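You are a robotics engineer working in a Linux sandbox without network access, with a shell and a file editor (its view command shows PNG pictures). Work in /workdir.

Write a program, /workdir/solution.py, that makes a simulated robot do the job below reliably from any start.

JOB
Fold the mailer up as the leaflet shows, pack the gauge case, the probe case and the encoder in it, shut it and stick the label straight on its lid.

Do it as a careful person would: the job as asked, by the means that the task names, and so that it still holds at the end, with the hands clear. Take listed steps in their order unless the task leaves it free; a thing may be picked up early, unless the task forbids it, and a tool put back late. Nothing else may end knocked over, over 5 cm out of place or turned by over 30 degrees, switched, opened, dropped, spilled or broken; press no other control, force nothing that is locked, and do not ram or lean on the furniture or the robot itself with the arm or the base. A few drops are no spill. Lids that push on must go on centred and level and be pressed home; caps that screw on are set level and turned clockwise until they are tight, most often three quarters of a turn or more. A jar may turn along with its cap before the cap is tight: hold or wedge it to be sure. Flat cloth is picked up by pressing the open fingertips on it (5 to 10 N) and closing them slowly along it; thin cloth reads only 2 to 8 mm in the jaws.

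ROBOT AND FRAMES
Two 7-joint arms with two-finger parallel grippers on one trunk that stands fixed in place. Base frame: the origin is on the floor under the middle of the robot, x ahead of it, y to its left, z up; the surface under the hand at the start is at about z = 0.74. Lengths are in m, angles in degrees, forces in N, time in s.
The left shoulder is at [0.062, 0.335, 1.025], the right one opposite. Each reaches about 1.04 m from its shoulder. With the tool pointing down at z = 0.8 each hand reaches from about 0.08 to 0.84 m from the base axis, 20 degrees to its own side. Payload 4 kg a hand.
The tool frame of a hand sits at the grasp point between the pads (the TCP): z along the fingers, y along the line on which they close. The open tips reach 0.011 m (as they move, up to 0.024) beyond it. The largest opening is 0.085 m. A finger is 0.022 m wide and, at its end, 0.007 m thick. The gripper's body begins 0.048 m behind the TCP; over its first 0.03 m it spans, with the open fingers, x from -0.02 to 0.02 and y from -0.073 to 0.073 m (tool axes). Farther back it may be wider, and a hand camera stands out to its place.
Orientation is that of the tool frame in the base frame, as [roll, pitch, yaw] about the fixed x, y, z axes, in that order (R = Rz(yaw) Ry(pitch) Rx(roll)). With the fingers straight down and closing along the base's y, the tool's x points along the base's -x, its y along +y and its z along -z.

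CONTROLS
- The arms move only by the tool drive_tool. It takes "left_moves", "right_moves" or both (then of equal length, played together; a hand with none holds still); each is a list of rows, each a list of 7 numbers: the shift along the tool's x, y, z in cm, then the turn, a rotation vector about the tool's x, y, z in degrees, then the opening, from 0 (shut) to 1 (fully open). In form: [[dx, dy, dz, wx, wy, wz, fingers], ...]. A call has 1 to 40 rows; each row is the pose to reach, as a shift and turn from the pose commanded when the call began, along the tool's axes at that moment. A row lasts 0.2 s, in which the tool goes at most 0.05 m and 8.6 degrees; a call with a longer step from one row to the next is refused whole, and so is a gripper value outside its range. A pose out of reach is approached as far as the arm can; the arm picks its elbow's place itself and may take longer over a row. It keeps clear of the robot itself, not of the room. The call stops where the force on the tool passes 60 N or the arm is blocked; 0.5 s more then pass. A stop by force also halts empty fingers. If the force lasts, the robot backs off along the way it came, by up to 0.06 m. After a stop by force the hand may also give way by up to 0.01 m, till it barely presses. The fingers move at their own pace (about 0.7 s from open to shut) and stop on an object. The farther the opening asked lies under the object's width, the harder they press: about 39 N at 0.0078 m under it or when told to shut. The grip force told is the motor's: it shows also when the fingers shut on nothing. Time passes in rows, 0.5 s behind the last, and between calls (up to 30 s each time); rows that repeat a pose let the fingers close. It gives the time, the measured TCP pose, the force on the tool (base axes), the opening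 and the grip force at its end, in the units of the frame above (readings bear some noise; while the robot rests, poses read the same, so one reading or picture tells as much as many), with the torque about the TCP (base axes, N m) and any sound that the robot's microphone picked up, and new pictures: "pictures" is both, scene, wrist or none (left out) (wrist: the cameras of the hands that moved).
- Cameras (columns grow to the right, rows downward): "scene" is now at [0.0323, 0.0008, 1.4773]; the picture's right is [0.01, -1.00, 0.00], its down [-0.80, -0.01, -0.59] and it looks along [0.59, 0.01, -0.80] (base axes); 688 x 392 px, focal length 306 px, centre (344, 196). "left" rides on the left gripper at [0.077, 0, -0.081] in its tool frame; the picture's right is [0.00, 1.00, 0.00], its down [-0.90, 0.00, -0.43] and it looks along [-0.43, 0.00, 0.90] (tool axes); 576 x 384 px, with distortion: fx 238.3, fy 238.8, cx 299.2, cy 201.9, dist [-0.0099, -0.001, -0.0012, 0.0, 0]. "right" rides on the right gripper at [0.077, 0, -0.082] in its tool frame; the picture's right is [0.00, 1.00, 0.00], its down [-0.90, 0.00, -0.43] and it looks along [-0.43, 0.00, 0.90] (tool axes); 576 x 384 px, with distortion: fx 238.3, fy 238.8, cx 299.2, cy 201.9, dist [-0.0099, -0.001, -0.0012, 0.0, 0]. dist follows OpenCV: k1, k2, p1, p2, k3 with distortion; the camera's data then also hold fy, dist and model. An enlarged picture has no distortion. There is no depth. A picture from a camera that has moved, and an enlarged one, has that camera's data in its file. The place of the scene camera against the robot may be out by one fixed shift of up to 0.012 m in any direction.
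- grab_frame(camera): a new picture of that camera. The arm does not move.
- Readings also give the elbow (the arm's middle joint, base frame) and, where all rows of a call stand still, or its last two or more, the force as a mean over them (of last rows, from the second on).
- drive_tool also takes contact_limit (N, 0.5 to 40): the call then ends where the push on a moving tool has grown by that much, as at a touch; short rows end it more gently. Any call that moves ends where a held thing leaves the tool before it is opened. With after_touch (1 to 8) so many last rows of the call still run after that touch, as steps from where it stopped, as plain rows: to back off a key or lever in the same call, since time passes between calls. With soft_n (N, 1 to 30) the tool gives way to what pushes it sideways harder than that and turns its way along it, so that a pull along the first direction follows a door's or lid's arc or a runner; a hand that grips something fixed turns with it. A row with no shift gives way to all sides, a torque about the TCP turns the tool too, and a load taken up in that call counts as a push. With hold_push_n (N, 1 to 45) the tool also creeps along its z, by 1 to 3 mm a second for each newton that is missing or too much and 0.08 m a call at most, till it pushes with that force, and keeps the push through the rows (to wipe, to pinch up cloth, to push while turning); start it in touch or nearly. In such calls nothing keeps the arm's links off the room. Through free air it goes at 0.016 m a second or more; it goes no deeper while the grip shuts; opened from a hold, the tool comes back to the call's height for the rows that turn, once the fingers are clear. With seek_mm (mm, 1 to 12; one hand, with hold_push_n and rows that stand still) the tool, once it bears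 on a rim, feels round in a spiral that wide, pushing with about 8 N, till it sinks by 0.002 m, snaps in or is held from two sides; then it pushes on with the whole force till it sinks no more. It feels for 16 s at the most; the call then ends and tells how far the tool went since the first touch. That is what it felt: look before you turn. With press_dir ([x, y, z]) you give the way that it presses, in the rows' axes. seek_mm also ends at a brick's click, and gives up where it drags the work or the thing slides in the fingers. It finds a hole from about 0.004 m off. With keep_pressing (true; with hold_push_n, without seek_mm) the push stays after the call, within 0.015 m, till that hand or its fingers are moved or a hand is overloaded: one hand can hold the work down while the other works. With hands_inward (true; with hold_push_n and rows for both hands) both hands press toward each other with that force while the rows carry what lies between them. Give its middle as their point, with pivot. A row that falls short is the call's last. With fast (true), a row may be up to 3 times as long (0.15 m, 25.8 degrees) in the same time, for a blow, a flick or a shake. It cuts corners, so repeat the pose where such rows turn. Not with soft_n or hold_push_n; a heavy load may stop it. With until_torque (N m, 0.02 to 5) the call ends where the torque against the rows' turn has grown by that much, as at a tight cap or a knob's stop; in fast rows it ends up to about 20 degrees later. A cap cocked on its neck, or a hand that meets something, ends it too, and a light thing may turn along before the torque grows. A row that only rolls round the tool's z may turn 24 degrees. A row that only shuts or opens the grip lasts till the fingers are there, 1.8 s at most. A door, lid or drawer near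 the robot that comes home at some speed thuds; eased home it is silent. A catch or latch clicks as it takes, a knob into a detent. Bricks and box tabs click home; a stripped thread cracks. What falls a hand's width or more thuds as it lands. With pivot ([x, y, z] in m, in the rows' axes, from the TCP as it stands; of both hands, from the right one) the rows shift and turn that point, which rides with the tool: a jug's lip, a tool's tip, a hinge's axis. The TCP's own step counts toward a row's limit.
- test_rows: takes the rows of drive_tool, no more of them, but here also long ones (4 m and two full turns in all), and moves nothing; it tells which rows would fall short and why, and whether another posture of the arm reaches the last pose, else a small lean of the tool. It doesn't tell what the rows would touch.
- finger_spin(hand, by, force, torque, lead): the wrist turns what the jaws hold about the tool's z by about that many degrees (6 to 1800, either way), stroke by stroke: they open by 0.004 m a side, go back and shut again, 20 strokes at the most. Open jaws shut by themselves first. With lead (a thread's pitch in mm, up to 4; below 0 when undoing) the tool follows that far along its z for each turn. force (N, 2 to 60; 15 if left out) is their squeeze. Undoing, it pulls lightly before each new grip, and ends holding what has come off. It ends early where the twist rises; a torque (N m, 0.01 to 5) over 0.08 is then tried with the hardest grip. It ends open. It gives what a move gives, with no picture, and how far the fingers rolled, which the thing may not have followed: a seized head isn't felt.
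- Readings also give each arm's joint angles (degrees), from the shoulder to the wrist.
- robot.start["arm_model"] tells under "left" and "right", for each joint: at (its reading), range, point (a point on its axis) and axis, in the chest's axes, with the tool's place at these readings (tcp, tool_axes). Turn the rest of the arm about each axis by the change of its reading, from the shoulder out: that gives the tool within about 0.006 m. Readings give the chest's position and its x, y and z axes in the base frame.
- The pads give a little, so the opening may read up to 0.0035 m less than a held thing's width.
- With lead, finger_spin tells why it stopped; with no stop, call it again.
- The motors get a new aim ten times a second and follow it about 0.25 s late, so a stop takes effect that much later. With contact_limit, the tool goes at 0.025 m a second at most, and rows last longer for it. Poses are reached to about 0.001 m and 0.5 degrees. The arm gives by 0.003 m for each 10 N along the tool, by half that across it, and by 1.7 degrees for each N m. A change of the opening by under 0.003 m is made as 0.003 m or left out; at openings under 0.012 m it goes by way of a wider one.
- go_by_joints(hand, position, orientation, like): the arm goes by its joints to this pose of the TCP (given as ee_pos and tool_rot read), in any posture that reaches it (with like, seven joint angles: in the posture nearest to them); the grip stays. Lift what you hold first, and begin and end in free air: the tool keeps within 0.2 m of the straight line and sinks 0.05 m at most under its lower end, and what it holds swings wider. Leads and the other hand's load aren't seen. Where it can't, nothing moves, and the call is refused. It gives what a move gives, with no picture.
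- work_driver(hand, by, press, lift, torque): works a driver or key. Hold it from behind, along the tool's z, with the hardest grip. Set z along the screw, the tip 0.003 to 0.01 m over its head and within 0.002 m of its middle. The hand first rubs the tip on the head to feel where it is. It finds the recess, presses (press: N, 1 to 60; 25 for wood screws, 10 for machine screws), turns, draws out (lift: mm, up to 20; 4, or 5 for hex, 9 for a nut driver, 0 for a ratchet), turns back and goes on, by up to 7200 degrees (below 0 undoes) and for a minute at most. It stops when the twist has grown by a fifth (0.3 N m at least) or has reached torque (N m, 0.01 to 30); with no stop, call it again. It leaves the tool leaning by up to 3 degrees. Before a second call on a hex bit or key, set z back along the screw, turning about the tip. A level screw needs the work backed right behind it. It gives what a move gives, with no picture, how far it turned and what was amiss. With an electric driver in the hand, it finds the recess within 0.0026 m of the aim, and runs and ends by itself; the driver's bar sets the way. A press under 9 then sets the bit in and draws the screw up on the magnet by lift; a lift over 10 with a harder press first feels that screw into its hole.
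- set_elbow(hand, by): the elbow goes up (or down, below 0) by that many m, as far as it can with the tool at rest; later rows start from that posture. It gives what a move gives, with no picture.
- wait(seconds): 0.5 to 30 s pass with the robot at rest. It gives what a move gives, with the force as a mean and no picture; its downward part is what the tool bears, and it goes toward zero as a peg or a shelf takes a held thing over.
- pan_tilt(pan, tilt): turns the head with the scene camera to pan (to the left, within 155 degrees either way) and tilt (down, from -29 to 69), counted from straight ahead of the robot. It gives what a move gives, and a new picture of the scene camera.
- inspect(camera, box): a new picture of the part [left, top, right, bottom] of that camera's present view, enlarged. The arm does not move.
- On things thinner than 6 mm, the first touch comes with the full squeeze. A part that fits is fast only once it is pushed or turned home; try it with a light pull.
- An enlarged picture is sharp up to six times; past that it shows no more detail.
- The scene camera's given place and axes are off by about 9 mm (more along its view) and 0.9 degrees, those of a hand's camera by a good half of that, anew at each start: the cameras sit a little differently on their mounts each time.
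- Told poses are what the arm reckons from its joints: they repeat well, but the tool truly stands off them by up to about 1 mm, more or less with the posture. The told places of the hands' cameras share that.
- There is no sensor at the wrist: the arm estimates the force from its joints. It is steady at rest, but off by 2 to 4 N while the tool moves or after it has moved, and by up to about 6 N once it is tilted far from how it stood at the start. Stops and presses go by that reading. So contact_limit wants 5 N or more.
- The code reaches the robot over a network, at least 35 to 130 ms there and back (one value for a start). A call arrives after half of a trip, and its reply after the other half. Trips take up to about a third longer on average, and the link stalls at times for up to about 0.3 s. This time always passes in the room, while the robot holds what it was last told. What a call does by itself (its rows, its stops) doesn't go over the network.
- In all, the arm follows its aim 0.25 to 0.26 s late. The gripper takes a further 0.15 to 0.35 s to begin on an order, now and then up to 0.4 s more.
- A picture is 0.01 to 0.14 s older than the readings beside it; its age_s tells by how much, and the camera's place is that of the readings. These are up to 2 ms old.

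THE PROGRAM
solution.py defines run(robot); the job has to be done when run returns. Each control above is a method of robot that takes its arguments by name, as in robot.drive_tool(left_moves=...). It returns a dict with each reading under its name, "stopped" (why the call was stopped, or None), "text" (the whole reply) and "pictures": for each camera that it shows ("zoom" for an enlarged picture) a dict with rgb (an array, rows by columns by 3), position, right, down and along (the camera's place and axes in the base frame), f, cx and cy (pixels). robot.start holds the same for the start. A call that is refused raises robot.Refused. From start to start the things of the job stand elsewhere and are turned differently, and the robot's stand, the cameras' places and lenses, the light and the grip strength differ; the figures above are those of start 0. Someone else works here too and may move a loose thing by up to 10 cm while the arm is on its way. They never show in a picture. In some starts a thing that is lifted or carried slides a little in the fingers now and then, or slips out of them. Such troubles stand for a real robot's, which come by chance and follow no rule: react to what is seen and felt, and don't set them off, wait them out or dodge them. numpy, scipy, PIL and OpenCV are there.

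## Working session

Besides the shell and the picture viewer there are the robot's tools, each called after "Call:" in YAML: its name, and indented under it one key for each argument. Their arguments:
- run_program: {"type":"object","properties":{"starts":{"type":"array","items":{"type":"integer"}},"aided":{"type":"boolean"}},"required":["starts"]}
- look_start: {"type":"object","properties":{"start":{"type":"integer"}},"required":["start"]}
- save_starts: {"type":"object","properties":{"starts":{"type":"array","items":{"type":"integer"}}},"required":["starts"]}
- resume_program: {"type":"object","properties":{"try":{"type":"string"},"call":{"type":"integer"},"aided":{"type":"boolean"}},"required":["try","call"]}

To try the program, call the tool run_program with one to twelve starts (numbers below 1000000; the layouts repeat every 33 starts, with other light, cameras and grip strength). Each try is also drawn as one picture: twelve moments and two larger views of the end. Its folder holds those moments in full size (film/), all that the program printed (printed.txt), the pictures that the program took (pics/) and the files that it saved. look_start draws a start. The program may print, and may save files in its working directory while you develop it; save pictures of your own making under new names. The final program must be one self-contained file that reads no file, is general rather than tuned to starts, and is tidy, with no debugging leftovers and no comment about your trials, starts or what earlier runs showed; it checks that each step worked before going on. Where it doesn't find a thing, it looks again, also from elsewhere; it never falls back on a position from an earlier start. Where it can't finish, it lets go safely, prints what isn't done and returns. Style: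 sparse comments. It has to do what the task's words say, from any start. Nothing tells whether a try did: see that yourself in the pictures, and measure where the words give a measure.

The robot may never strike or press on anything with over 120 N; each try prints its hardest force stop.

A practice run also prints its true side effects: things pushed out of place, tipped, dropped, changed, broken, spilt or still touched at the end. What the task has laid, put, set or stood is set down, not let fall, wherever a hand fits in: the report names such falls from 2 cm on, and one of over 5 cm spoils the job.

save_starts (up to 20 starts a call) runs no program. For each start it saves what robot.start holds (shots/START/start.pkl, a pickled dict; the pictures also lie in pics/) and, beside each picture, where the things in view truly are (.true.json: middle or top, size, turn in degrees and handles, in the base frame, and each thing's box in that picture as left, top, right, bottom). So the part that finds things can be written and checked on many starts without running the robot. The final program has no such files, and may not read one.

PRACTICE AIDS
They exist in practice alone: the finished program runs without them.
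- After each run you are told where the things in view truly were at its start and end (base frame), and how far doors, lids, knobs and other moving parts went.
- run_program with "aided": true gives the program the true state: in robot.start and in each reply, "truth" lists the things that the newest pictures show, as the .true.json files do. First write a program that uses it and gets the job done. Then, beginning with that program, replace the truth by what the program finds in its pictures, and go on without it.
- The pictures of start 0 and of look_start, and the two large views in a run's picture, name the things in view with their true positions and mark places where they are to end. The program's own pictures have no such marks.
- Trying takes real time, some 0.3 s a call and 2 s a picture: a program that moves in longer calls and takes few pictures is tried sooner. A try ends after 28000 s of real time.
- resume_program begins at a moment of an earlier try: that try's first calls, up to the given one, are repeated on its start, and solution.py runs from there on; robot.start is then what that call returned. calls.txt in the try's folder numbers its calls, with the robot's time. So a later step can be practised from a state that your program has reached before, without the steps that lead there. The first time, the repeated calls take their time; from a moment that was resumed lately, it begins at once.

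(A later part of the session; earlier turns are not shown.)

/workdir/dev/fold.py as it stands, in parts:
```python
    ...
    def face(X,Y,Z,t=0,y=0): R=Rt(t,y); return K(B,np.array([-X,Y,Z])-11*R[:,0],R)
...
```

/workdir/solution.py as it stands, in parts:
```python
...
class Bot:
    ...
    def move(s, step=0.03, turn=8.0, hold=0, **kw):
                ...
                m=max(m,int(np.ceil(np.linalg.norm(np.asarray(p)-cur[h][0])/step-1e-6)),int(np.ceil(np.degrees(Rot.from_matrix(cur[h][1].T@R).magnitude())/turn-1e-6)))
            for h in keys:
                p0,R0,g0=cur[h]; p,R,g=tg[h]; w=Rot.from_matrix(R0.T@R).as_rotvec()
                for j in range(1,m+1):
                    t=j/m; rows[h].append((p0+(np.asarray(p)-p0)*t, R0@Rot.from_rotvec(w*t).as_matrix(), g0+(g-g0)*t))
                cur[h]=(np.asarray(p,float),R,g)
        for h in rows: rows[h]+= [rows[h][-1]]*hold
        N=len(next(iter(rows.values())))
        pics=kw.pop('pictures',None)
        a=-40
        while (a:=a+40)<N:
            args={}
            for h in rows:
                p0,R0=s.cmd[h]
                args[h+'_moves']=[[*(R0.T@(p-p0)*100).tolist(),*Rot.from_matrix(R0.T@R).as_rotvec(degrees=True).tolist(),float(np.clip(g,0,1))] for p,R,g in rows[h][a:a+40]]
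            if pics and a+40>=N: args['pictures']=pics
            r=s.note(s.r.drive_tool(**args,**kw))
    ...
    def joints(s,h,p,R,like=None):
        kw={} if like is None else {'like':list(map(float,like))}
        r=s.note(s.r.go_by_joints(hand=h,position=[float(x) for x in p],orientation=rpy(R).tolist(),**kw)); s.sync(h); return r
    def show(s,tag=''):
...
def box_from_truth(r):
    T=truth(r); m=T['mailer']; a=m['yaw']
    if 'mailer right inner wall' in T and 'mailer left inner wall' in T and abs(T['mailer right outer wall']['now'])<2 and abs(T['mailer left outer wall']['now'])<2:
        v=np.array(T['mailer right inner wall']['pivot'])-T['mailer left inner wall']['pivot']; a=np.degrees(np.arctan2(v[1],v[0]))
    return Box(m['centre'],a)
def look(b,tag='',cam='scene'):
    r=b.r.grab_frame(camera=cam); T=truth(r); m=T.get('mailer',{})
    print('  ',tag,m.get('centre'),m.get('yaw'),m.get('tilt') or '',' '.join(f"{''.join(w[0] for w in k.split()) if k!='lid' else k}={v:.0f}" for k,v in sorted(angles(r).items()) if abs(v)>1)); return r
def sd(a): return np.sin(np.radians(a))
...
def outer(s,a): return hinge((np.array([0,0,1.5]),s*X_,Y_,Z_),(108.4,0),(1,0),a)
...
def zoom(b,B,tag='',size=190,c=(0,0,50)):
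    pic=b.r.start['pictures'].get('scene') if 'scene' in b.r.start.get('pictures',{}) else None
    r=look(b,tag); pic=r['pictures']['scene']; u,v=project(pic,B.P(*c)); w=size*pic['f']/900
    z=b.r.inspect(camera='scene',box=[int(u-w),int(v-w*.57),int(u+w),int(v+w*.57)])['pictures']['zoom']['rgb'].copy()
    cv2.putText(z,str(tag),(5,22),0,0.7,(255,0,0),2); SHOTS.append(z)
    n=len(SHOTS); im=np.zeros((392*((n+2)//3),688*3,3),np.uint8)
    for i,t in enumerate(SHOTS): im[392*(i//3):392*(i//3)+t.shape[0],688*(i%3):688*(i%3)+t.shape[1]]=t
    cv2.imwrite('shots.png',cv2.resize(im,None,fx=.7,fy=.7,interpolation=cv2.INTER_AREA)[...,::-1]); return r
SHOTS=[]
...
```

View /tmp/a.png

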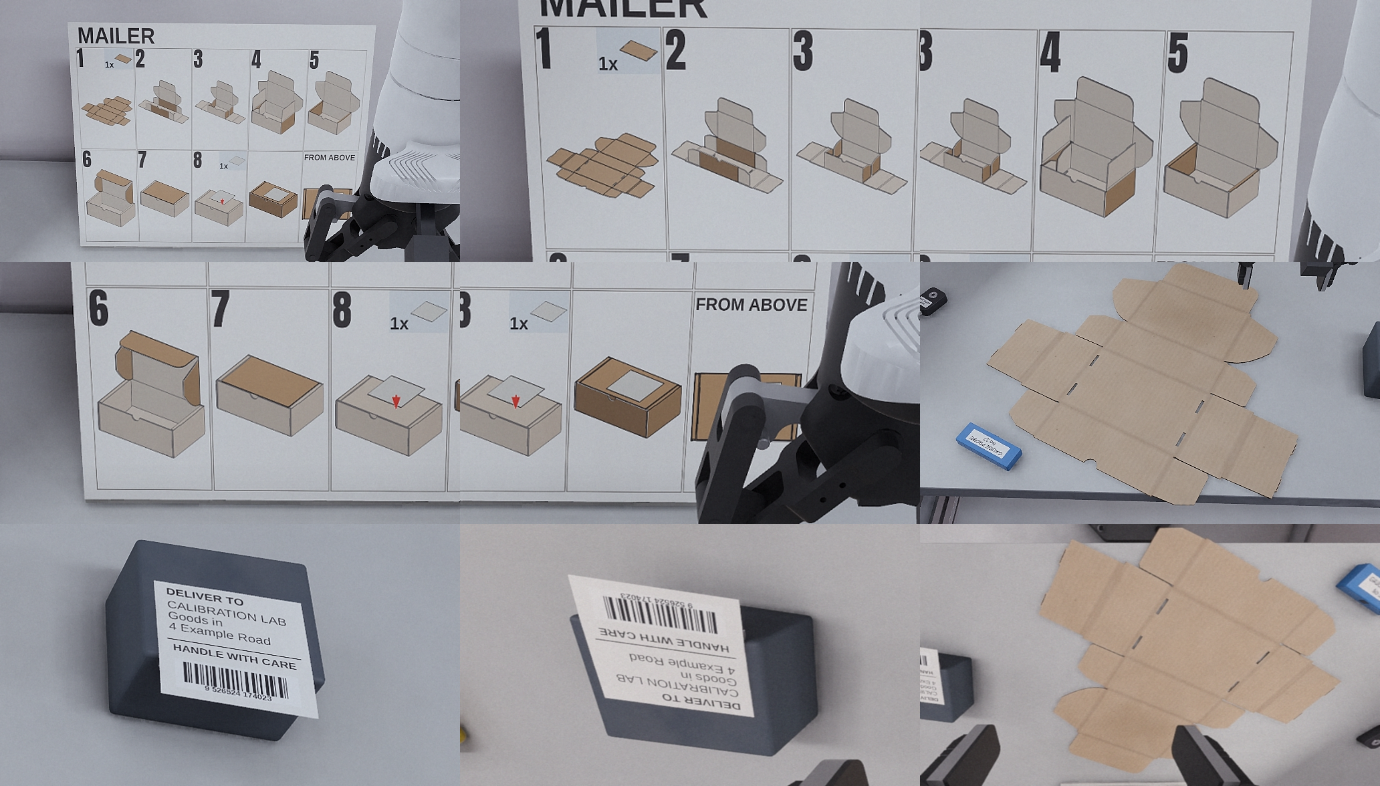

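```bash
mkdir -p /workdir/src; cd /workdir/src
cat > a_head.py <<'EOF'
"""Fold a roll-end mailer, pack three things in it, shut it and label it.

Base-frame lengths are in metres. Lengths in the mailer's own frame are in millimetres:
X to its right, Y toward its lid, Z up from the table.
"""
import re

import cv2
import numpy as np
from scipy.optimize import least_squares
from scipy.spatial.transform import Rotation

TABLE = 0.74
TIP = 24.0
X, Y, Z = np.eye(3)
HAND = {-1: 'left', 1: 'right'}


class Failed(Exception):
    """A step that could not be completed."""


def sin(degrees):
    return np.sin(np.radians(degrees))


def cos(degrees):
    return np.cos(np.radians(degrees))


def unit(v):
    return np.asarray(v, float) / np.linalg.norm(v)


def wrap(degrees, period=360):
    return (degrees + period / 2) % period - period / 2


def heading(v):
    return np.degrees(np.arctan2(v[1], v[0]))


def turn(axis, degrees):
    return Rotation.from_rotvec(unit(axis) * degrees, degrees=True).as_matrix()


def aim(z, x):
    """Tool axes with the fingers along z and the camera's side toward x."""
    z = unit(z)
    y = unit(np.cross(z, x))
    return np.column_stack([np.cross(y, z), y, z])


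def lean(x, y, camera):
    """Tool axes with the wrist leaning by x degrees toward +X and by y toward +Y."""
    return aim([-np.tan(np.radians(x)), -np.tan(np.radians(y)), -1], camera)


def tip_reach(gap):
    """How far the fingertips stand beyond the TCP at this opening, in mm."""
    return np.sqrt(57.5 ** 2 - (gap / 2 - 5.6) ** 2) - 33.2


def between(a, b, count):
    """count poses (position, axes, opening) that lead evenly from a to b."""
    swing = Rotation.from_matrix(a[1].T @ b[1]).as_rotvec()
    return [(a[0] + (b[0] - a[0]) * t, a[1] @ Rotation.from_rotvec(swing * t).as_matrix(), a[2] + (b[2] - a[2]) * t)
            for t in np.arange(1, count + 1) / count]


def rows_needed(a, b, step, swing):
    angle = np.degrees(Rotation.from_matrix(a[1].T @ b[1]).magnitude())
    return max(1, int(np.ceil(max(np.linalg.norm(b[0] - a[0]) / step, angle / swing) - 1e-6)))


def densify(path, step=0.03, swing=10):
    poses = [path[0]]
    for pose in path[1:]:
        poses += between(poses[-1], pose, rows_needed(poses[-1], pose, step, swing))
    return poses


def shifted(pose, by=0, grip=None):
    return pose[0] + by, pose[1], pose[2] if grip is None else grip


EOF
cat > b_arm.py <<'EOF'
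class Chain:
    """Kinematics of one arm in the base frame, for choosing postures."""

    def __init__(self, start, hand):
        model = start['arm_model'][hand]
        chest, origin = np.array(start['chest axes']).T, np.array(start['chest position'])
        self.q0, self.limits = np.radians(model['at']), np.radians(model['range'])
        self.points = np.array(model['point']) @ chest.T + origin
        self.axes = np.array([unit(chest @ axis) for axis in model['axis']])
        self.tcp = chest @ model['tcp'] + origin
        self.tool = Rotation.from_matrix(chest @ np.array(model['tool_axes']).T).as_matrix()
        self.shoulder = self.points[1]
        self.side = np.sign(self.shoulder[1])

    def forward(self, q):
        R, t = np.tile(np.eye(3), (len(q), 1, 1)), np.zeros((len(q), 3))
        points, axes = [], []
        for point, axis, change in zip(self.points, self.axes, (q - self.q0).T):
            points.append(R @ point + t)
            axes.append(R @ axis)
            R = R @ Rotation.from_rotvec(np.outer(change, axis)).as_matrix()
            t = points[-1] - R @ point
        return R @ self.tcp + t, R @ self.tool, np.stack(points, 1), np.stack(axes, 1)

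    def solve(self, q, pose, rounds):
        for _ in range(rounds):
            p, R, points, axes = self.forward(q)
            error = np.hstack([pose[0] - p, 0.25 * Rotation.from_matrix(pose[1] @ R.transpose(0, 2, 1)).as_rotvec()])
            J = np.concatenate([np.cross(axes, p[:, None] - points), 0.25 * axes], 2)
            dq = (J @ np.linalg.solve(J.transpose(0, 2, 1) @ J + 1e-4 * np.eye(6), error[..., None]))[..., 0]
            q = q + dq / np.maximum(1, np.abs(dq).max(1, keepdims=True) / 0.4)
        p, R, points, _ = self.forward(q)
        return q, np.linalg.norm(pose[0] - p, axis=1) + 0.1 * np.linalg.norm(R - pose[1], axis=(1, 2)), points[:, 3]

    def strain(self, q, elbow):
        """How near postures are to joint limits, a straight wrist or an awkward elbow."""
        def over(v):
            return np.maximum(v, 0) ** 2
        room = np.degrees(np.minimum(q - self.limits[:, 0], self.limits[:, 1] - q))
        out = elbow[:, 1] * self.side
        return (2 * over(1 - room / [20, 20, 20, 20, 20, 10, 20]).sum(1) + 2 * over(1 - np.abs(q[:, 5]) / 0.44)
                + over((out - (0.40 if self.side > 0 else 0.60)) / 0.04) + over((0.2 - out) / 0.05)
                + over((1.10 - elbow[:, 2]) / 0.06) + 0.1 * (q[:, 2] + 0.3) ** 2 + 0.02 * q[:, 4] ** 2)

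    def track(self, q, path):
        """The worst strain along a path from each of the postures q, and the postures at its end."""
        worst = np.zeros(len(q))
        for pose in densify(path):
            q, miss, elbow = self.solve(q, pose, 3)
            worst = np.maximum(worst, self.strain(q, elbow) + 1000 * np.maximum(miss - 0.001, 0))
        return worst, q

    def postures(self, pose):
        swing = -self.side * np.radians(heading(pose[0] - self.shoulder))
        q = np.array([[swing + 0.7 * w, 0.8, w, 1.4, a, b, c] for w in np.arange(-1.5, 1.1, 0.3)
                      for a, b in ((0, 1), (0, -1), (1.5, 1), (-1.5, 1)) for c in (-1.6, 1.6)])
        q, miss, _ = self.solve(q, pose, 20)
        q = wrap(q[miss < 0.002], 2 * np.pi)
        flipped = q * [1, 1, 1, 1, 1, -1, 1]
        flipped[:, [4, 6]] -= np.pi * np.sign(q[:, [4, 6]])
        q = np.vstack([q, flipped])
        return q[((q > self.limits[:, 0]) & (q < self.limits[:, 1])).all(1)]

    def best(self, path):
        """The least strain with which a path can be followed, and the posture to begin it in."""
        q = self.postures(path[0])
        if not len(q):
            return np.inf, None
        worst, _ = self.track(q, path)
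        return worst.min(), q[worst.argmin()]

    def within_reach(self, pose):
        """The pose, drawn level toward the shoulder until the wrist reaches it."""
        arm = pose[0] - 0.31 * pose[1][:, 2] - self.shoulder
        spare = np.sqrt(max(0.69 ** 2 - arm[2] ** 2, 0)) - np.hypot(*arm[:2])
        return shifted(pose, min(spare, 0) * unit(arm * [1, 1, 0]))


class Rig:
    """The robot, moved through absolute poses (position, axes, opening)."""

    def __init__(self, robot):
        self.robot = robot
        self.state = dict(robot.start)
        self.chain = {hand: Chain(robot.start, hand) for hand in HAND.values()}
        self.aimed = {hand: (*self.measured(hand), min(1.0, self.gap(hand) / 85)) for hand in HAND.values()}
        self.clicks = 0

    def measured(self, hand):
        angles = self.state[hand + '_tool_rot']
        return np.array(self.state[hand + '_ee_pos']), Rotation.from_euler('xyz', angles, degrees=True).as_matrix()

    def force(self, hand):
        return np.array(self.state[hand + '_wrist_force'])

    def gap(self, hand):
        return 1000 * self.state[hand + '_finger_gap']

    def call(self, control, **arguments):
        reply = getattr(self.robot, control)(**arguments)
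        self.state.update(reply)
        self.clicks += 'click' in reply['text']
        return reply

    def resync(self, hand):
        self.aimed[hand] = (*self.measured(hand), self.aimed[hand][2])

    def move(self, paths, step=0.03, swing=8.0, dwell=0, **options):
        """Play {hand: poses} together; returns why the motion was stopped, or None."""
        rows = {hand: [self.aimed[hand]] for hand in paths}
        for keys in zip(*paths.values()):
            count = max(rows_needed(rows[hand][-1], key, step, swing) for hand, key in zip(paths, keys))
            for hand, key in zip(paths, keys):
                rows[hand] += between(rows[hand][-1], key, count)
        rows = {hand: poses[1:] + poses[-1:] * dwell for hand, poses in rows.items()}
        while any(rows.values()):
            for hand, poses in rows.items():
                p0, R0, _ = self.aimed[hand]
                options[hand + '_moves'] = [
                    [*(100 * R0.T @ (p - p0)).tolist(), *Rotation.from_matrix(R0.T @ R).as_rotvec(degrees=True).tolist(),
                     float(np.clip(grip, 0, 1))] for p, R, grip in poses[:40]]
            stopped = self.call('drive_tool', **options)['stopped']
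            slipped = stopped and 'left the tool' in stopped and re.search(r'row (\d+)', stopped)
            done = max(1, int(slipped.group(1))) if slipped else 40
            for hand, poses in rows.items():
                self.aimed[hand] = poses[:done][-1]
                if stopped or 'hold_push_n' in options or np.linalg.norm(self.measured(hand)[0] - self.aimed[hand][0]) > 0.03:
                    self.resync(hand)
                    TRACE(self, hand, stopped, poses[:done][-1])
                rows[hand] = poses[done:]
            if stopped and not slipped:
                return stopped
            for hand, poses in rows.items():
                if poses and rows_needed(self.aimed[hand], poses[0], 0.049, 8.5) > 1:
                    return 'fell short'
        return None

    def go(self, hand, *path, **options):
        return self.move({hand: path}, **options)

    def grip(self, hand, opening, dwell=1):
        self.go(hand, shifted(self.aimed[hand], grip=opening), dwell=dwell)

    def rise(self, hand, height):
        pose = self.aimed[hand]
        return self.chain[hand].within_reach(shifted(pose, max(0, height - pose[0][2]) * Z))

    def approach(self, hand, path, height=0.93, via=()):
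        """Bring the hand from above to the first pose of a path, in a posture that suits all of it."""
        chain = self.chain[hand]
        top = chain.within_reach(shifted(path[0], max(0, height - path[0][0][2]) * Z))
        up = self.rise(hand, height)
        least, _ = chain.best(path)
        q = np.radians([self.state[hand + '_joint angles']])
        for route in self.routes(up, top, via):
            if chain.track(q, [self.aimed[hand], *route, *path])[0][0] < least + 0.5:
                TRACE(self, hand, 'direct %.1f' % least)
                return self.travel(hand, *route, path[0])
        rest = chain.within_reach((np.array([0.50, 0.27 * chain.side, 1.02]), top[1], top[2]))
        cost, q = chain.best([rest, *via, top, *path])
        TRACE(self, hand, 'by joints %.1f %.1f' % (least, cost))
        if cost > 30:
            raise Failed(f'the {hand} arm cannot reach its work')
        self.travel(hand, up, chain.within_reach((rest[0], *up[1:])))
        self.call('go_by_joints', hand=hand, position=rest[0].tolist(), like=np.degrees(q).tolist(),
                  orientation=Rotation.from_matrix(rest[1]).as_euler('xyz', degrees=True).tolist())
        self.resync(hand)
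        self.travel(hand, rest, *via, top, path[0])

    @staticmethod
    def routes(up, top, via):
        """Ways from one raised pose to another, with the wrist turning either way round."""
        yield [up, *via, top]
        first = via[0] if via else top
        twist = wrap(heading(first[1][:, 0]) - heading(up[1][:, 0]))
        twist -= 360 * np.sign(twist)
        if abs(twist) < 280:
            level = first[1].T @ turn(Z, twist) @ up[1]
            tilt = Rotation.from_matrix(level).as_rotvec()
            yield [up, *((up[0] + (first[0] - up[0]) * t,
                          turn(Z, twist * (t - 1)) @ first[1] @ Rotation.from_rotvec(tilt * (1 - t)).as_matrix(), first[2])
                         for t in (0.25, 0.5, 0.75)), *via, top]

    def travel(self, hand, *path):
        stopped = self.go(hand, *path, step=0.045)
        if stopped:
            raise Failed(f'the {hand} arm was stopped on its way ({stopped})')

    def press(self, hand, newtons, deepest=0.028):
        """Bear down from where the hand touches. The slant makes up for the way the arm gives."""
        slant = 0.27 * unit((self.chain[hand].shoulder - self.aimed[hand][0]) * [1, 1, 0]) - Z
        depth, more = 0, newtons / 2200
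        while more > 0.001:
            self.go(hand, shifted(self.aimed[hand], more * slant), step=0.005)
            depth += more
            more = min((newtons - self.force(hand)[2]) / 1400, deepest - depth)
        return depth * slant


EOF
cat > c_model.py <<'EOF'
class Panel:
    """A flap of the mailer: a point on its crease, and unit vectors outward, along the crease and to its inner face."""

    def __init__(self, origin, out, side, normal):
        self.origin, self.out, self.side, self.normal = origin, out, side, normal

    def at(self, out, side=0.0, normal=0.0):
        return self.origin + out * self.out + side * self.side + normal * self.normal

    def next(self, length, fold):
        return Panel(self.at(length), self.out * cos(fold) + self.normal * sin(fold), self.side,
                     self.normal * cos(fold) - self.out * sin(fold))

    def beside(self, width, fold):
        return Panel(self.origin, self.side, self.out, self.normal).next(width, fold)

    def behind(self, out, side, axes):
        """Where the shut fingertips are when they touch the outer face there."""
        return self.at(out, side, -1.5 - np.abs(self.normal @ axes[:, :2]) @ [11, 7.5])


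def wall(end, fold, side=1):
    """The front (-1) or back (1) wall."""
    return Panel(1.5 * Z, end * Y, side * X, Z).next(66.4, fold)


def ear(end, side, wall_fold, fold):
    return wall(end, wall_fold, side).beside(104.9, fold)


def lid(fold, side=1, wall_fold=90):
    return wall(1, wall_fold, side).next(75, fold)


def side_wall(side, fold):
    return Panel(1.5 * Z, side * X, Y, Z).next(108.4, fold)


class Box:
    """Where the mailer's bottom lies."""

    def __init__(self, x, y, yaw):
        self.origin, self.yaw, self.axes = np.array([x, y, TABLE]), yaw, turn(Z, yaw)

    def point(self, local):
        return self.origin + np.asarray(local) @ self.axes.T / 1000

    def local(self, point):
        return 1000 * (np.asarray(point) - self.origin) @ self.axes

    def tip(self, local, axes, gap=0.0):
        """The tool pose that has the point between the fingertips there."""
        return self.point(local - tip_reach(gap) * axes[:, 2]), self.axes @ axes, gap / 85


EOF
cat > dev.py <<'EOF'
def TRACE(rig, hand, what, pose=None):
    print('   >', hand[0], what, '' if pose is None else np.round(1000*(rig.measured(hand)[0]-pose[0])).tolist())
def truth(r): return {t['name']:t for t in r.get('truth',[])}
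def project0(pic,P):
    d=np.asarray(P,float)-pic['position']; z=d@pic['along']
    return np.stack([pic['cx']+pic['f']*(d@pic['right'])/z, pic['cy']+pic['f']*(d@pic['down'])/z],-1)
def box_from_truth(r, old=None):
    T=truth(r)
    if 'mailer' not in T: return old
    m=T['mailer']; a=m['yaw']
    P={'mailer front wall':(0,-66.4),'mailer back wall':(0,66.4),'mailer left outer wall':(-108.4,0),'mailer right outer wall':(108.4,0)}
    for n,s in (('left',-1),('right',1)):
        o=T.get(f'mailer {n} outer wall')
        if o and abs(o['now'])<3: P[f'mailer {n} wall top']=(s*183.4,0); P[f'mailer {n} inner wall']=(s*190.1,0)
    P={k:v for k,v in P.items() if k in T}
    A=np.array(list(P.values())+[(0,0)])/1000; Q=np.array([T[k]['pivot'][:2] for k in P]+[m['centre'][:2]])
    fit=least_squares(lambda v:np.r_[(A@turn(Z,v[2])[:2,:2].T+v[:2]-Q).ravel(),(v[2]-a)*.001],[*m['centre'][:2],a]).x
    return Box(*fit)
def look(rig,tag='',cam='scene'):
    r=rig.robot.grab_frame(camera=cam); T=truth(r); m=T.get('mailer',{})
    A={n[7:]:t['now'] for n,t in T.items() if 'now' in t}
    F=' '.join(h[0].upper()+str(np.round(rig.force(h)).astype(int).tolist()).replace(' ','') for h in HAND.values() if np.linalg.norm(rig.force(h))>3.5)
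    print(' ',tag,f"t{r['time']:.0f}",F,m.get('centre',[0,0])[:2],m.get('yaw'),m.get('tilt') or '',' '.join(f"{''.join(w[0] for w in k.split()) if k!='lid' else k}={v:.0f}" for k,v in sorted(A.items()) if abs(v)>1.5)); return r
def qs(rig): print('   q',*[f"{h[0]}{np.round(rig.state[h+'_joint angles']).astype(int).tolist()} ey{rig.state[h+'_elbow'][1]:.2f}" for h in HAND.values()])
SHOTS=[]
def zoom(rig,B,tag='',size=260,c=(0,30,70)):
    r=look(rig,tag); pic=r['pictures']['scene']; u,v=project0(pic,B.point(c)); w=size*pic['f']/900
    z=rig.robot.inspect(camera='scene',box=[int(u-w),int(v-w*.57),int(u+w),int(v+w*.57)])['pictures']['zoom']['rgb'].copy()
    cv2.putText(z,str(tag),(5,22),0,0.7,(255,0,0),2); SHOTS.append(z)
    n=len(SHOTS); im=np.zeros((392*((n+2)//3),688*3,3),np.uint8)
    for i,t in enumerate(SHOTS): im[392*(i//3):392*(i//3)+t.shape[0],688*(i%3):688*(i%3)+t.shape[1]]=t[:392,:688]
    cv2.imwrite('shots.png',cv2.resize(im,None,fx=.7,fy=.7,interpolation=cv2.INTER_AREA)[...,::-1]); return r
def tipnow(rig,B,h): p,R=rig.measured(h); return B.local(p+R[:,2]*tip_reach(rig.gap(h))/1000).round(1).tolist()


EOF
cat > mk.sh <<'EOF'
#!/bin/bash
cd /workdir/src; cat a_head.py b_arm.py c_model.py dev.py "$@" > /workdir/solution.py; python3 -m py_compile /workdir/solution.py
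EOF
chmod +x mk.sh
cat > d_fold.py <<'EOF'
class Folder:
    """The strokes that fold the mailer. One hand holds its bottom down while the other works."""

    def __init__(self, rig, box):
        self.rig, self.box = rig, box
        self.pressed = {}

    def relocate(self):
        self.box = box_from_truth(look(self.rig, 'loc'), self.box)

    def hold(self, hand, x, y, axes, newtons=28, height=0.93):
        rig = self.rig
        touch = 3 + np.abs(axes[2, :2]) @ [11, 4]
        path = [self.box.tip((x, y, touch) - back * axes[:, 2], axes) for back in (100, 4, 0)]
        rig.approach(hand, path, height)
        rig.go(hand, *path[1:])
        self.pressed[hand] = rig.press(hand, newtons)
        self.relocate()

    def release(self, hand, back=0.10):
        rig = self.rig
        touching = shifted(rig.aimed[hand], -self.pressed.pop(hand))
        rig.go(hand, touching, shifted(touching, 0.004 * Z), step=0.01)
        rig.go(hand, shifted(touching, -back * touching[1][:, 2]))

    def pry_front_wall(self):
        rig, axes = self.rig, lean(0, 0, -Y)
        rig.approach('right', [self.box.tip((30, -165, 60), axes), self.box.tip((30, -60, 60), axes)])
        self.hold('left', -30, 48, lean(-25, 15, -X))
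        box = self.box
        rig.go('right', box.tip((30, -162, 8), axes))
        arc = [wall(-1, a).at(68, 30) - (0, 11, 2.5 + 0.4 * max(0, a - 35)) for a in (0, 5, 10, 20, 30, 40, 50, 60)]
        arc += [wall(-1, a).behind(55, 30, axes) for a in (80, 90)]
        rig.go('right', *(box.tip(p, axes) for p in [(30, -160, -1), *arc]), step=0.008)
        look(rig, 'pried')
        rig.go('right', box.tip((30, -150, 50), axes), box.tip((30, -150, 95), axes))
        self.release('left')
        self.relocate()

EOF
cat > t1.py <<'EOF'
def run(robot):
    rig=Rig(robot); f=Folder(rig,box_from_truth(robot.start))
    f.pry_front_wall(); B=f.box
    RW=lean(-50,0,Y)
    under=[B.tip(p,RW) for p in ((-200,235,70),(-185,235,25),(-140,235,25))]
    def carry(a,d=0):
        p=wall(1,a).at(179,-160)
        return B.tip(p+(22+d)*RW[:,2]-wall(1,a).normal*11*sin(a),RW)
    rig.approach('left',under+[carry(a) for a in range(20,101,20)]); qs(rig)
    V=lean(0,0,-Y)
    rig.go('right',B.tip((30,-100,95),V))
    for a in (45,30,15,5):
        rig.go('right',B.tip(wall(-1,a).at(58,30,1.5)+(0,11,0),V),step=.012); look(rig,a)
    zoom(rig,B,'lever',350,(0,100,30))
    print(truth(look(rig))['mailer left lid wing'])
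EOF
./mk.sh d_fold.py t1.py
```

```text
(no output)
```

Call:
run_program:
  starts: [9]
  aided: true

```text
start 9: the program crashed; ended at 15 s after 6 calls; force stops 0; side effects: pk mailer is still touched; picture: runs/021_start9/film.png
truly, at the start (base frame, m): mailer middle [0.535, 0.012, 0.741], turned -88.0 degrees; gauge case middle [0.569, 0.414, 0.748], turned -107.0 degrees; mailer inside top [0.539, 0.012, 0.743], turned -88.0 degrees; probe case middle [0.703, 0.259, 0.748], turned -161.0 degrees; encoder middle [0.857, 0.192, 0.748], turned 159.0 degrees; label middle [0.756, -0.344, 0.815], turned -51.0 degrees; mailer right front ear middle [0.438, -0.128, 0.741], turned to -0.0 degrees (shut 90.0, open 0.0); mailer left front ear middle [0.427, 0.142, 0.741], turned to -0.0 degrees (shut 90.0, open 0.0); mailer right wall top middle [0.543, -0.175, 0.741], turned to 0.0 degrees (shut 90.0, open 0.0); mailer right outer wall middle [0.541, -0.134, 0.741], turned to -0.0 degrees (shut 90.0, open 0.0); mailer right inner wall middle [0.545, -0.215, 0.741], turned to 0.0 degrees (shut 90.0, open 0.0); mailer left wall top middle [0.527, 0.198, 0.741], turned to 0.0 degrees (shut 90.0, open 0.0); mailer left inner wall middle [0.525, 0.239, 0.741], turned to 0.0 degrees (shut 90.0, open 0.0); mailer left outer wall middle [0.529, 0.157, 0.741], turned to -0.0 degrees (shut 90.0, open 0.0); mailer front wall middle [0.431, 0.007, 0.741], turned to 0.0 degrees (shut 90.0, open 0.0); mailer right back ear middle [0.643, -0.119, 0.741], turned to 0.0 degrees (shut 90.0, open 0.0)
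truly, at the end (base frame, m): mailer middle [0.535, 0.012, 0.741], turned -88.0 degrees; gauge case middle [0.569, 0.414, 0.748], turned -107.0 degrees; mailer inside top [0.539, 0.012, 0.743], turned -88.0 degrees; probe case middle [0.703, 0.259, 0.748], turned -161.0 degrees; encoder middle [0.857, 0.192, 0.748], turned 159.0 degrees; label middle [0.756, -0.344, 0.815], turned -51.0 degrees; mailer back wall middle [0.639, 0.016, 0.741], turned to 0.0 degrees (shut 90.0, open 0.0); mailer front wall middle [0.431, 0.007, 0.742], turned to -0.0 degrees (shut 90.0, open 0.0); mailer left back ear middle [0.632, 0.151, 0.741], turned to 0.0 degrees (shut 90.0, open 0.0); mailer left outer wall middle [0.529, 0.157, 0.741], turned to 0.0 degrees (shut 90.0, open 0.0); mailer right front ear middle [0.438, -0.128, 0.742], turned to 0.0 degrees (shut 90.0, open 0.0); mailer left wall top middle [0.527, 0.198, 0.742], turned to -0.0 degrees (shut 90.0, open 0.0); mailer lid middle [0.741, 0.02, 0.742], turned to -0.0 degrees (shut 90.0, open 0.0); mailer left lid wing middle [0.736, 0.146, 0.742], turned to 0.0 degrees (shut 90.0, open 0.0); mailer right back ear middle [0.643, -0.119, 0.742], turned to 0.0 degrees (shut 90.0, open 0.0); mailer left front ear middle [0.427, 0.142, 0.742], turned to 0.0 degrees (shut 90.0, open 0.0)
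truly, parts that move: mailer right front ear turns from 90 (shut) to 0 (open) degrees: -0 at the start, -0 to -0 on the way, 0 at the end; mailer left front ear turns from 90 (shut) to 0 (open) degrees: -0 at the start, -0 to -0 on the way, 0 at the end; mailer right wall top turns from 90 (shut) to 0 (open) degrees: 0 at the start, 0 to 0 on the way, 0 at the end; mailer right outer wall turns from 90 (shut) to 0 (open) degrees: -0 at the start, -0 to -0 on the way, -0 at the end; mailer right inner wall turns from 90 (shut) to 0 (open) degrees: 0 at the start, 0 to 0 on the way, 0 at the end; mailer left wall top turns from 90 (shut) to 0 (open) degrees: 0 at the start, 0 to 0 on the way, -0 at the end; mailer left inner wall turns from 90 (shut) to 0 (open) degrees: 0 at the start, 0 to 0 on the way, 0 at the end; mailer left outer wall turns from 90 (shut) to 0 (open) degrees: -0 at the start, -0 to -0 on the way, 0 at the end
   > r direct 0.0 
   > l direct 0.0 
Traceback (most recent call last):
  File "solution.py", line 417, in run
    f.pry_front_wall(); B=f.box
    ~~~~~~~~~~~~~~~~^^
  File "solution.py", line 404, in pry_front_wall
    self.hold('left', -30, 48, lean(-25, 15, -X))
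    ~~~~~~~~~^^^^^^^^^^^^^^^^^^^^^^^^^^^^^^^^^^^^
  File "solution.py", line 393, in hold
    self.relocate()
    ~~~~~~~~~~~~~^^
  File "solution.py", line 384, in relocate
    self.box = box_from_truth(look(self.rig, 'loc'), self.box)
                              ~~~~^^^^^^^^^^^^^^^^^
  File "solution.py", line 363, in look
    print(' ',tag,f"t{r['time']:.0f}",F,m.get('centre',[0,0])[:2],m.get('yaw'),m.get('tilt') or '',' '.join(f"{''.join(w[0] for w in k.split()) if k!='lid' else k}={v:.0f}" for k,v in sorted(A.items()) if abs(v)>1.5)); return r
                      ~^^^^^^^^
KeyError: 'time'
```

```bash
cd /workdir/src; sed -i "s/t{r\['time'\]:.0f}/t{rig.state['time']:.0f}/" dev.py; ./mk.sh d_fold.py t1.py
```

```text
(no output)
```

Call:
run_program:
  starts: [9]
  aided: true

```text
start 9: the program ran to its end; ended at 45 s after 28 calls; force stops 0; side effects: none; picture: runs/022_start9/film.png
truly, at the start (base frame, m): mailer middle [0.535, 0.012, 0.741], turned -88.0 degrees; gauge case middle [0.569, 0.414, 0.748], turned -107.0 degrees; mailer inside top [0.539, 0.012, 0.743], turned -88.0 degrees; probe case middle [0.703, 0.259, 0.748], turned -161.0 degrees; encoder middle [0.857, 0.192, 0.748], turned 159.0 degrees; label middle [0.756, -0.344, 0.815], turned -51.0 degrees; mailer right front ear middle [0.438, -0.128, 0.741], turned to -0.0 degrees (shut 90.0, open 0.0); mailer left front ear middle [0.427, 0.142, 0.741], turned to -0.0 degrees (shut 90.0, open 0.0); mailer right wall top middle [0.543, -0.175, 0.741], turned to 0.0 degrees (shut 90.0, open 0.0); mailer right outer wall middle [0.541, -0.134, 0.741], turned to -0.0 degrees (shut 90.0, open 0.0); mailer right inner wall middle [0.545, -0.215, 0.741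], turned to 0.0 degrees (shut 90.0, open 0.0); mailer left wall top middle [0.527, 0.198, 0.741], turned to 0.0 degrees (shut 90.0, open 0.0); mailer left inner wall middle [0.525, 0.239, 0.741], turned to 0.0 degrees (shut 90.0, open 0.0); mailer left outer wall middle [0.529, 0.157, 0.741], turned to -0.0 degrees (shut 90.0, open 0.0); mailer front wall middle [0.431, 0.007, 0.741], turned to 0.0 degrees (shut 90.0, open 0.0); mailer right back ear middle [0.643, -0.119, 0.741], turned to 0.0 degrees (shut 90.0, open 0.0)
truly, at the end (base frame, m): mailer middle [0.536, 0.011, 0.741], turned -87.0 degrees; gauge case middle [0.569, 0.414, 0.748], turned -107.0 degrees; mailer inside top [0.54, 0.011, 0.743], turned -87.0 degrees; probe case middle [0.703, 0.259, 0.748], turned -161.0 degrees; encoder middle [0.857, 0.192, 0.748], turned 159.0 degrees; label middle [0.756, -0.344, 0.815], turned -51.0 degrees; mailer front wall middle [0.433, 0.006, 0.742], turned to 0.4 degrees (shut 90.0, open 0.0); mailer right front ear middle [0.441, -0.129, 0.742], turned to 0.0 degrees (shut 90.0, open 0.0); mailer left lid wing middle [0.736, 0.147, 0.742], turned to 0.0 degrees (shut 90.0, open 0.0); mailer right outer wall middle [0.544, -0.135, 0.742], turned to 0.2 degrees (shut 90.0, open 0.0); mailer left front ear middle [0.426, 0.141, 0.742], turned to 0.0 degrees (shut 90.0, open 0.0); mailer left back ear middle [0.632, 0.152, 0.742], turned to 0.0 degrees (shut 90.0, open 0.0); mailer right wall top middle [0.546, -0.175, 0.742], turned to -0.0 degrees (shut 90.0, open 0.0); mailer left outer wall middle [0.528, 0.157, 0.742], turned to 0.0 degrees (shut 90.0, open 0.0); mailer back wall middle [0.64, 0.017, 0.742], turned to 0.0 degrees (shut 90.0, open 0.0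); mailer right inner wall middle [0.548, -0.216, 0.742], turned to -0.0 degrees (shut 90.0, open 0.0)
truly, parts that move: mailer right front ear turns from 90 (shut) to 0 (open) degrees: -0 at the start, -0 to -0 on the way, 0 at the end; mailer left front ear turns from 90 (shut) to 0 (open) degrees: -0 at the start, -0 to -0 on the way, 0 at the end; mailer right wall top turns from 90 (shut) to 0 (open) degrees: 0 at the start, 0 to 0 on the way, -0 at the end; mailer right outer wall turns from 90 (shut) to 0 (open) degrees: -0 at the start, -0 to 0.2 on the way, 0.2 at the end; mailer right inner wall turns from 90 (shut) to 0 (open) degrees: 0 at the start, 0 to 0 on the way, -0 at the end; mailer left wall top turns from 90 (shut) to 0 (open) degrees: 0 at the start, 0 to 0 on the way, -0 at the end; mailer left inner wall turns from 90 (shut) to 0 (open) degrees: 0 at the start, 0 to 0 on the way, -0 at the end; mailer left outer wall turns from 90 (shut) to 0 (open) degrees: -0 at the start, -0 to -0 on the way, 0 at the end
   > r direct 0.0 
   > l direct 0.0 
  loc t15 L[-1,0,28] [0.535, 0.012] -88.0  
  pried t21 L[0,0,27] [0.536, 0.011] -87.0  
  loc t25  [0.536, 0.011] -87.0  
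   > l by joints 0.1 0.1 
   q l[-10, 75, 11, 36, -60, 87, 24] ey0.40 r[18, 37, -38, 101, 28, 51, 114] ey-0.26
  45 t41  [0.536, 0.011] -87.0  
  30 t42  [0.536, 0.011] -87.0  
  15 t43  [0.536, 0.011] -87.0  
  5 t44  [0.536, 0.011] -87.0  
  lever t44  [0.536, 0.011] -87.0  
   t44  [0.536, 0.011] -87.0  
{'name': 'mailer left lid wing', 'centre': [0.736, 0.147, 0.742], 'handles': [[0.748, 0.178, 0.742]], 'moves': 'turns', 'axis': [1.0, 0.05, 0.0], 'pivot': [0.736, 0.119, 0.742], 'now': 0.0, 'shut_open': [90.0, 0.0]}
```

```bash
cd /workdir/src; python3 - <<'EOF'
s=open('d_fold.py').read()
a=s.index("    def pry_front_wall")
s=s[:a]+'''    def pry_front_wall(self):
        rig, axes = self.rig, lean(0, 0, -Y)
        rig.approach('right', [self.box.tip((25, -165, 60), axes), self.box.tip((25, -60, 60), axes)])
        self.hold('left', 25, 35, lean(-20, 20, -X))
        box = self.box
        rig.go('right', box.tip((25, -160, 8), axes), box.tip((25, -160, -1), axes), step=0.02)
        arc = [wall(-1, a).at(68, 25) - (0, 11, 2.5 + 0.4 * max(0, a - 35)) for a in (0, 5, 10, 20, 30, 40, 50, 60)]
        arc += [wall(-1, a).behind(55, 25, axes) for a in (80, 90)]
        rig.go('right', box.tip(arc[0], axes), step=0.006); look(rig,'in')
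        rig.go('right', *(box.tip(p, axes) for p in arc[1:4]), step=0.006); look(rig,'20')
        rig.go('right', *(box.tip(p, axes) for p in arc[4:]), step=0.008)
        look(rig, 'pried')
        rig.go('right', box.tip((25, -150, 50), axes), box.tip((25, -150, 95), axes))
        self.release('left')
        self.relocate()

'''
open('d_fold.py','w').write(s)
EOF
./mk.sh d_fold.py t1.py
```

```text
(no output)
```

Call:
run_program:
  starts: [9]
  aided: true

```text
start 9: the program ran to its end; ended at 57 s after 34 calls; force stops 0; side effects: pk mailer front is still touched; picture: runs/023_start9/film.png
truly, at the start (base frame, m): mailer middle [0.535, 0.012, 0.741], turned -88.0 degrees; gauge case middle [0.569, 0.414, 0.748], turned -107.0 degrees; mailer inside top [0.539, 0.012, 0.743], turned -88.0 degrees; probe case middle [0.703, 0.259, 0.748], turned -161.0 degrees; encoder middle [0.857, 0.192, 0.748], turned 159.0 degrees; label middle [0.756, -0.344, 0.815], turned -51.0 degrees; mailer right front ear middle [0.438, -0.128, 0.741], turned to -0.0 degrees (shut 90.0, open 0.0); mailer left front ear middle [0.427, 0.142, 0.741], turned to -0.0 degrees (shut 90.0, open 0.0); mailer right wall top middle [0.543, -0.175, 0.741], turned to 0.0 degrees (shut 90.0, open 0.0); mailer right outer wall middle [0.541, -0.134, 0.741], turned to -0.0 degrees (shut 90.0, open 0.0); mailer right inner wall middle [0.545, -0.215, 0.741], turned to 0.0 degrees (shut 90.0, open 0.0); mailer left wall top middle [0.527, 0.198, 0.741], turned to 0.0 degrees (shut 90.0, open 0.0); mailer left inner wall middle [0.525, 0.239, 0.741], turned to 0.0 degrees (shut 90.0, open 0.0); mailer left outer wall middle [0.529, 0.157, 0.741], turned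 to -0.0 degrees (shut 90.0, open 0.0); mailer front wall middle [0.431, 0.007, 0.741], turned to 0.0 degrees (shut 90.0, open 0.0); mailer right back ear middle [0.643, -0.119, 0.741], turned to 0.0 degrees (shut 90.0, open 0.0)
truly, at the end (base frame, m): mailer middle [0.538, 0.012, 0.742], turned -87.0 degrees; gauge case middle [0.569, 0.414, 0.748], turned -107.0 degrees; mailer inside top [0.542, 0.012, 0.744], turned -87.0 degrees; probe case middle [0.703, 0.259, 0.748], turned -161.0 degrees; encoder middle [0.857, 0.192, 0.748], turned 159.0 degrees; label middle [0.756, -0.344, 0.815], turned -51.0 degrees; mailer front wall middle [0.435, 0.007, 0.745], turned to 6.0 degrees (shut 90.0, open 0.0); mailer right front ear middle [0.442, -0.128, 0.745], turned to 0.0 degrees (shut 90.0, open 0.0); mailer left lid wing middle [0.739, 0.146, 0.742], turned to 0.0 degrees (shut 90.0, open 0.0); mailer right outer wall middle [0.545, -0.134, 0.742], turned to 0.0 degrees (shut 90.0, open 0.0); mailer left front ear middle [0.43, 0.142, 0.745], turned to 0.0 degrees (shut 90.0, open 0.0); mailer left back ear middle [0.635, 0.151, 0.743], turned to 0.0 degrees (shut 90.0, open 0.0); mailer right wall top middle [0.547, -0.175, 0.742], turned to -0.0 degrees (shut 90.0, open 0.0); mailer left outer wall middle [0.532, 0.158, 0.742], turned to 0.0 degrees (shut 90.0, open 0.0); mailer back wall middle [0.642, 0.017, 0.743], turned to -1.1 degrees (shut 90.0, open 0.0); mailer right inner wall middle [0.549, -0.215, 0.742], turned to -0.1 degrees (shut 90.0, open 0.0)
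truly, parts that move: mailer right front ear turns from 90 (shut) to 0 (open) degrees: -0 at the start, -0 to -0 on the way, 0 at the end; mailer left front ear turns from 90 (shut) to 0 (open) degrees: -0 at the start, -0 to -0 on the way, 0 at the end; mailer right wall top turns from 90 (shut) to 0 (open) degrees: 0 at the start, 0 to 0 on the way, -0 at the end; mailer right outer wall turns from 90 (shut) to 0 (open) degrees: -0 at the start, -0 to 0.5 on the way, 0 at the end; mailer right inner wall turns from 90 (shut) to 0 (open) degrees: 0 at the start, -0.1 to 0 on the way, -0.1 at the end; mailer left wall top turns from 90 (shut) to 0 (open) degrees: 0 at the start, -0.1 to 0 on the way, -0.1 at the end; mailer left inner wall turns from 90 (shut) to 0 (open) degrees: 0 at the start, 0 to 0 on the way, -0 at the end; mailer left outer wall turns from 90 (shut) to 0 (open) degrees: -0 at the start, -0 to 0.2 on the way, 0 at the end
   > r direct 0.0 
   > l by joints 0.0 0.0 
  loc t25 L[-1,1,27] [0.535, 0.012] -88.0  
  in t27 L[-1,1,27] R[-10,-1,3] [0.535, 0.012] -88.0  
  20 t29 L[0,1,27] R[-9,-1,-3] [0.535, 0.011] -87.0  fw=17
  pried t32 L[5,1,25] R[-4,1,2] [0.542, 0.013] -87.0  fw=82
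  loc t36  [0.54, 0.012] -87.0  fw=39
   > l by joints 0.1 0.1 
   q l[-10, 77, 11, 30, -60, 89, 21] ey0.40 r[19, 38, -38, 100, 28, 52, 114] ey-0.25
  45 t54  [0.54, 0.012] -87.0  fw=39
  30 t55  [0.539, 0.012] -87.0  fw=30
  15 t56  [0.539, 0.012] -87.0  fw=16
  5 t57 R[0,0,4] [0.538, 0.012] -87.0 3 fw=8
  lever t57 R[0,0,4] [0.538, 0.012] -87.0 2 fw=7
   t57 R[0,0,4] [0.538, 0.012] -87.0 1 fw=6
{'name': 'mailer left lid wing', 'centre': [0.739, 0.146, 0.742], 'handles': [[0.751, 0.177, 0.742]], 'moves': 'turns', 'axis': [1.0, 0.05, -0.01], 'pivot': [0.738, 0.118, 0.742], 'now': 0.0, 'shut_open': [90.0, 0.0]}
```

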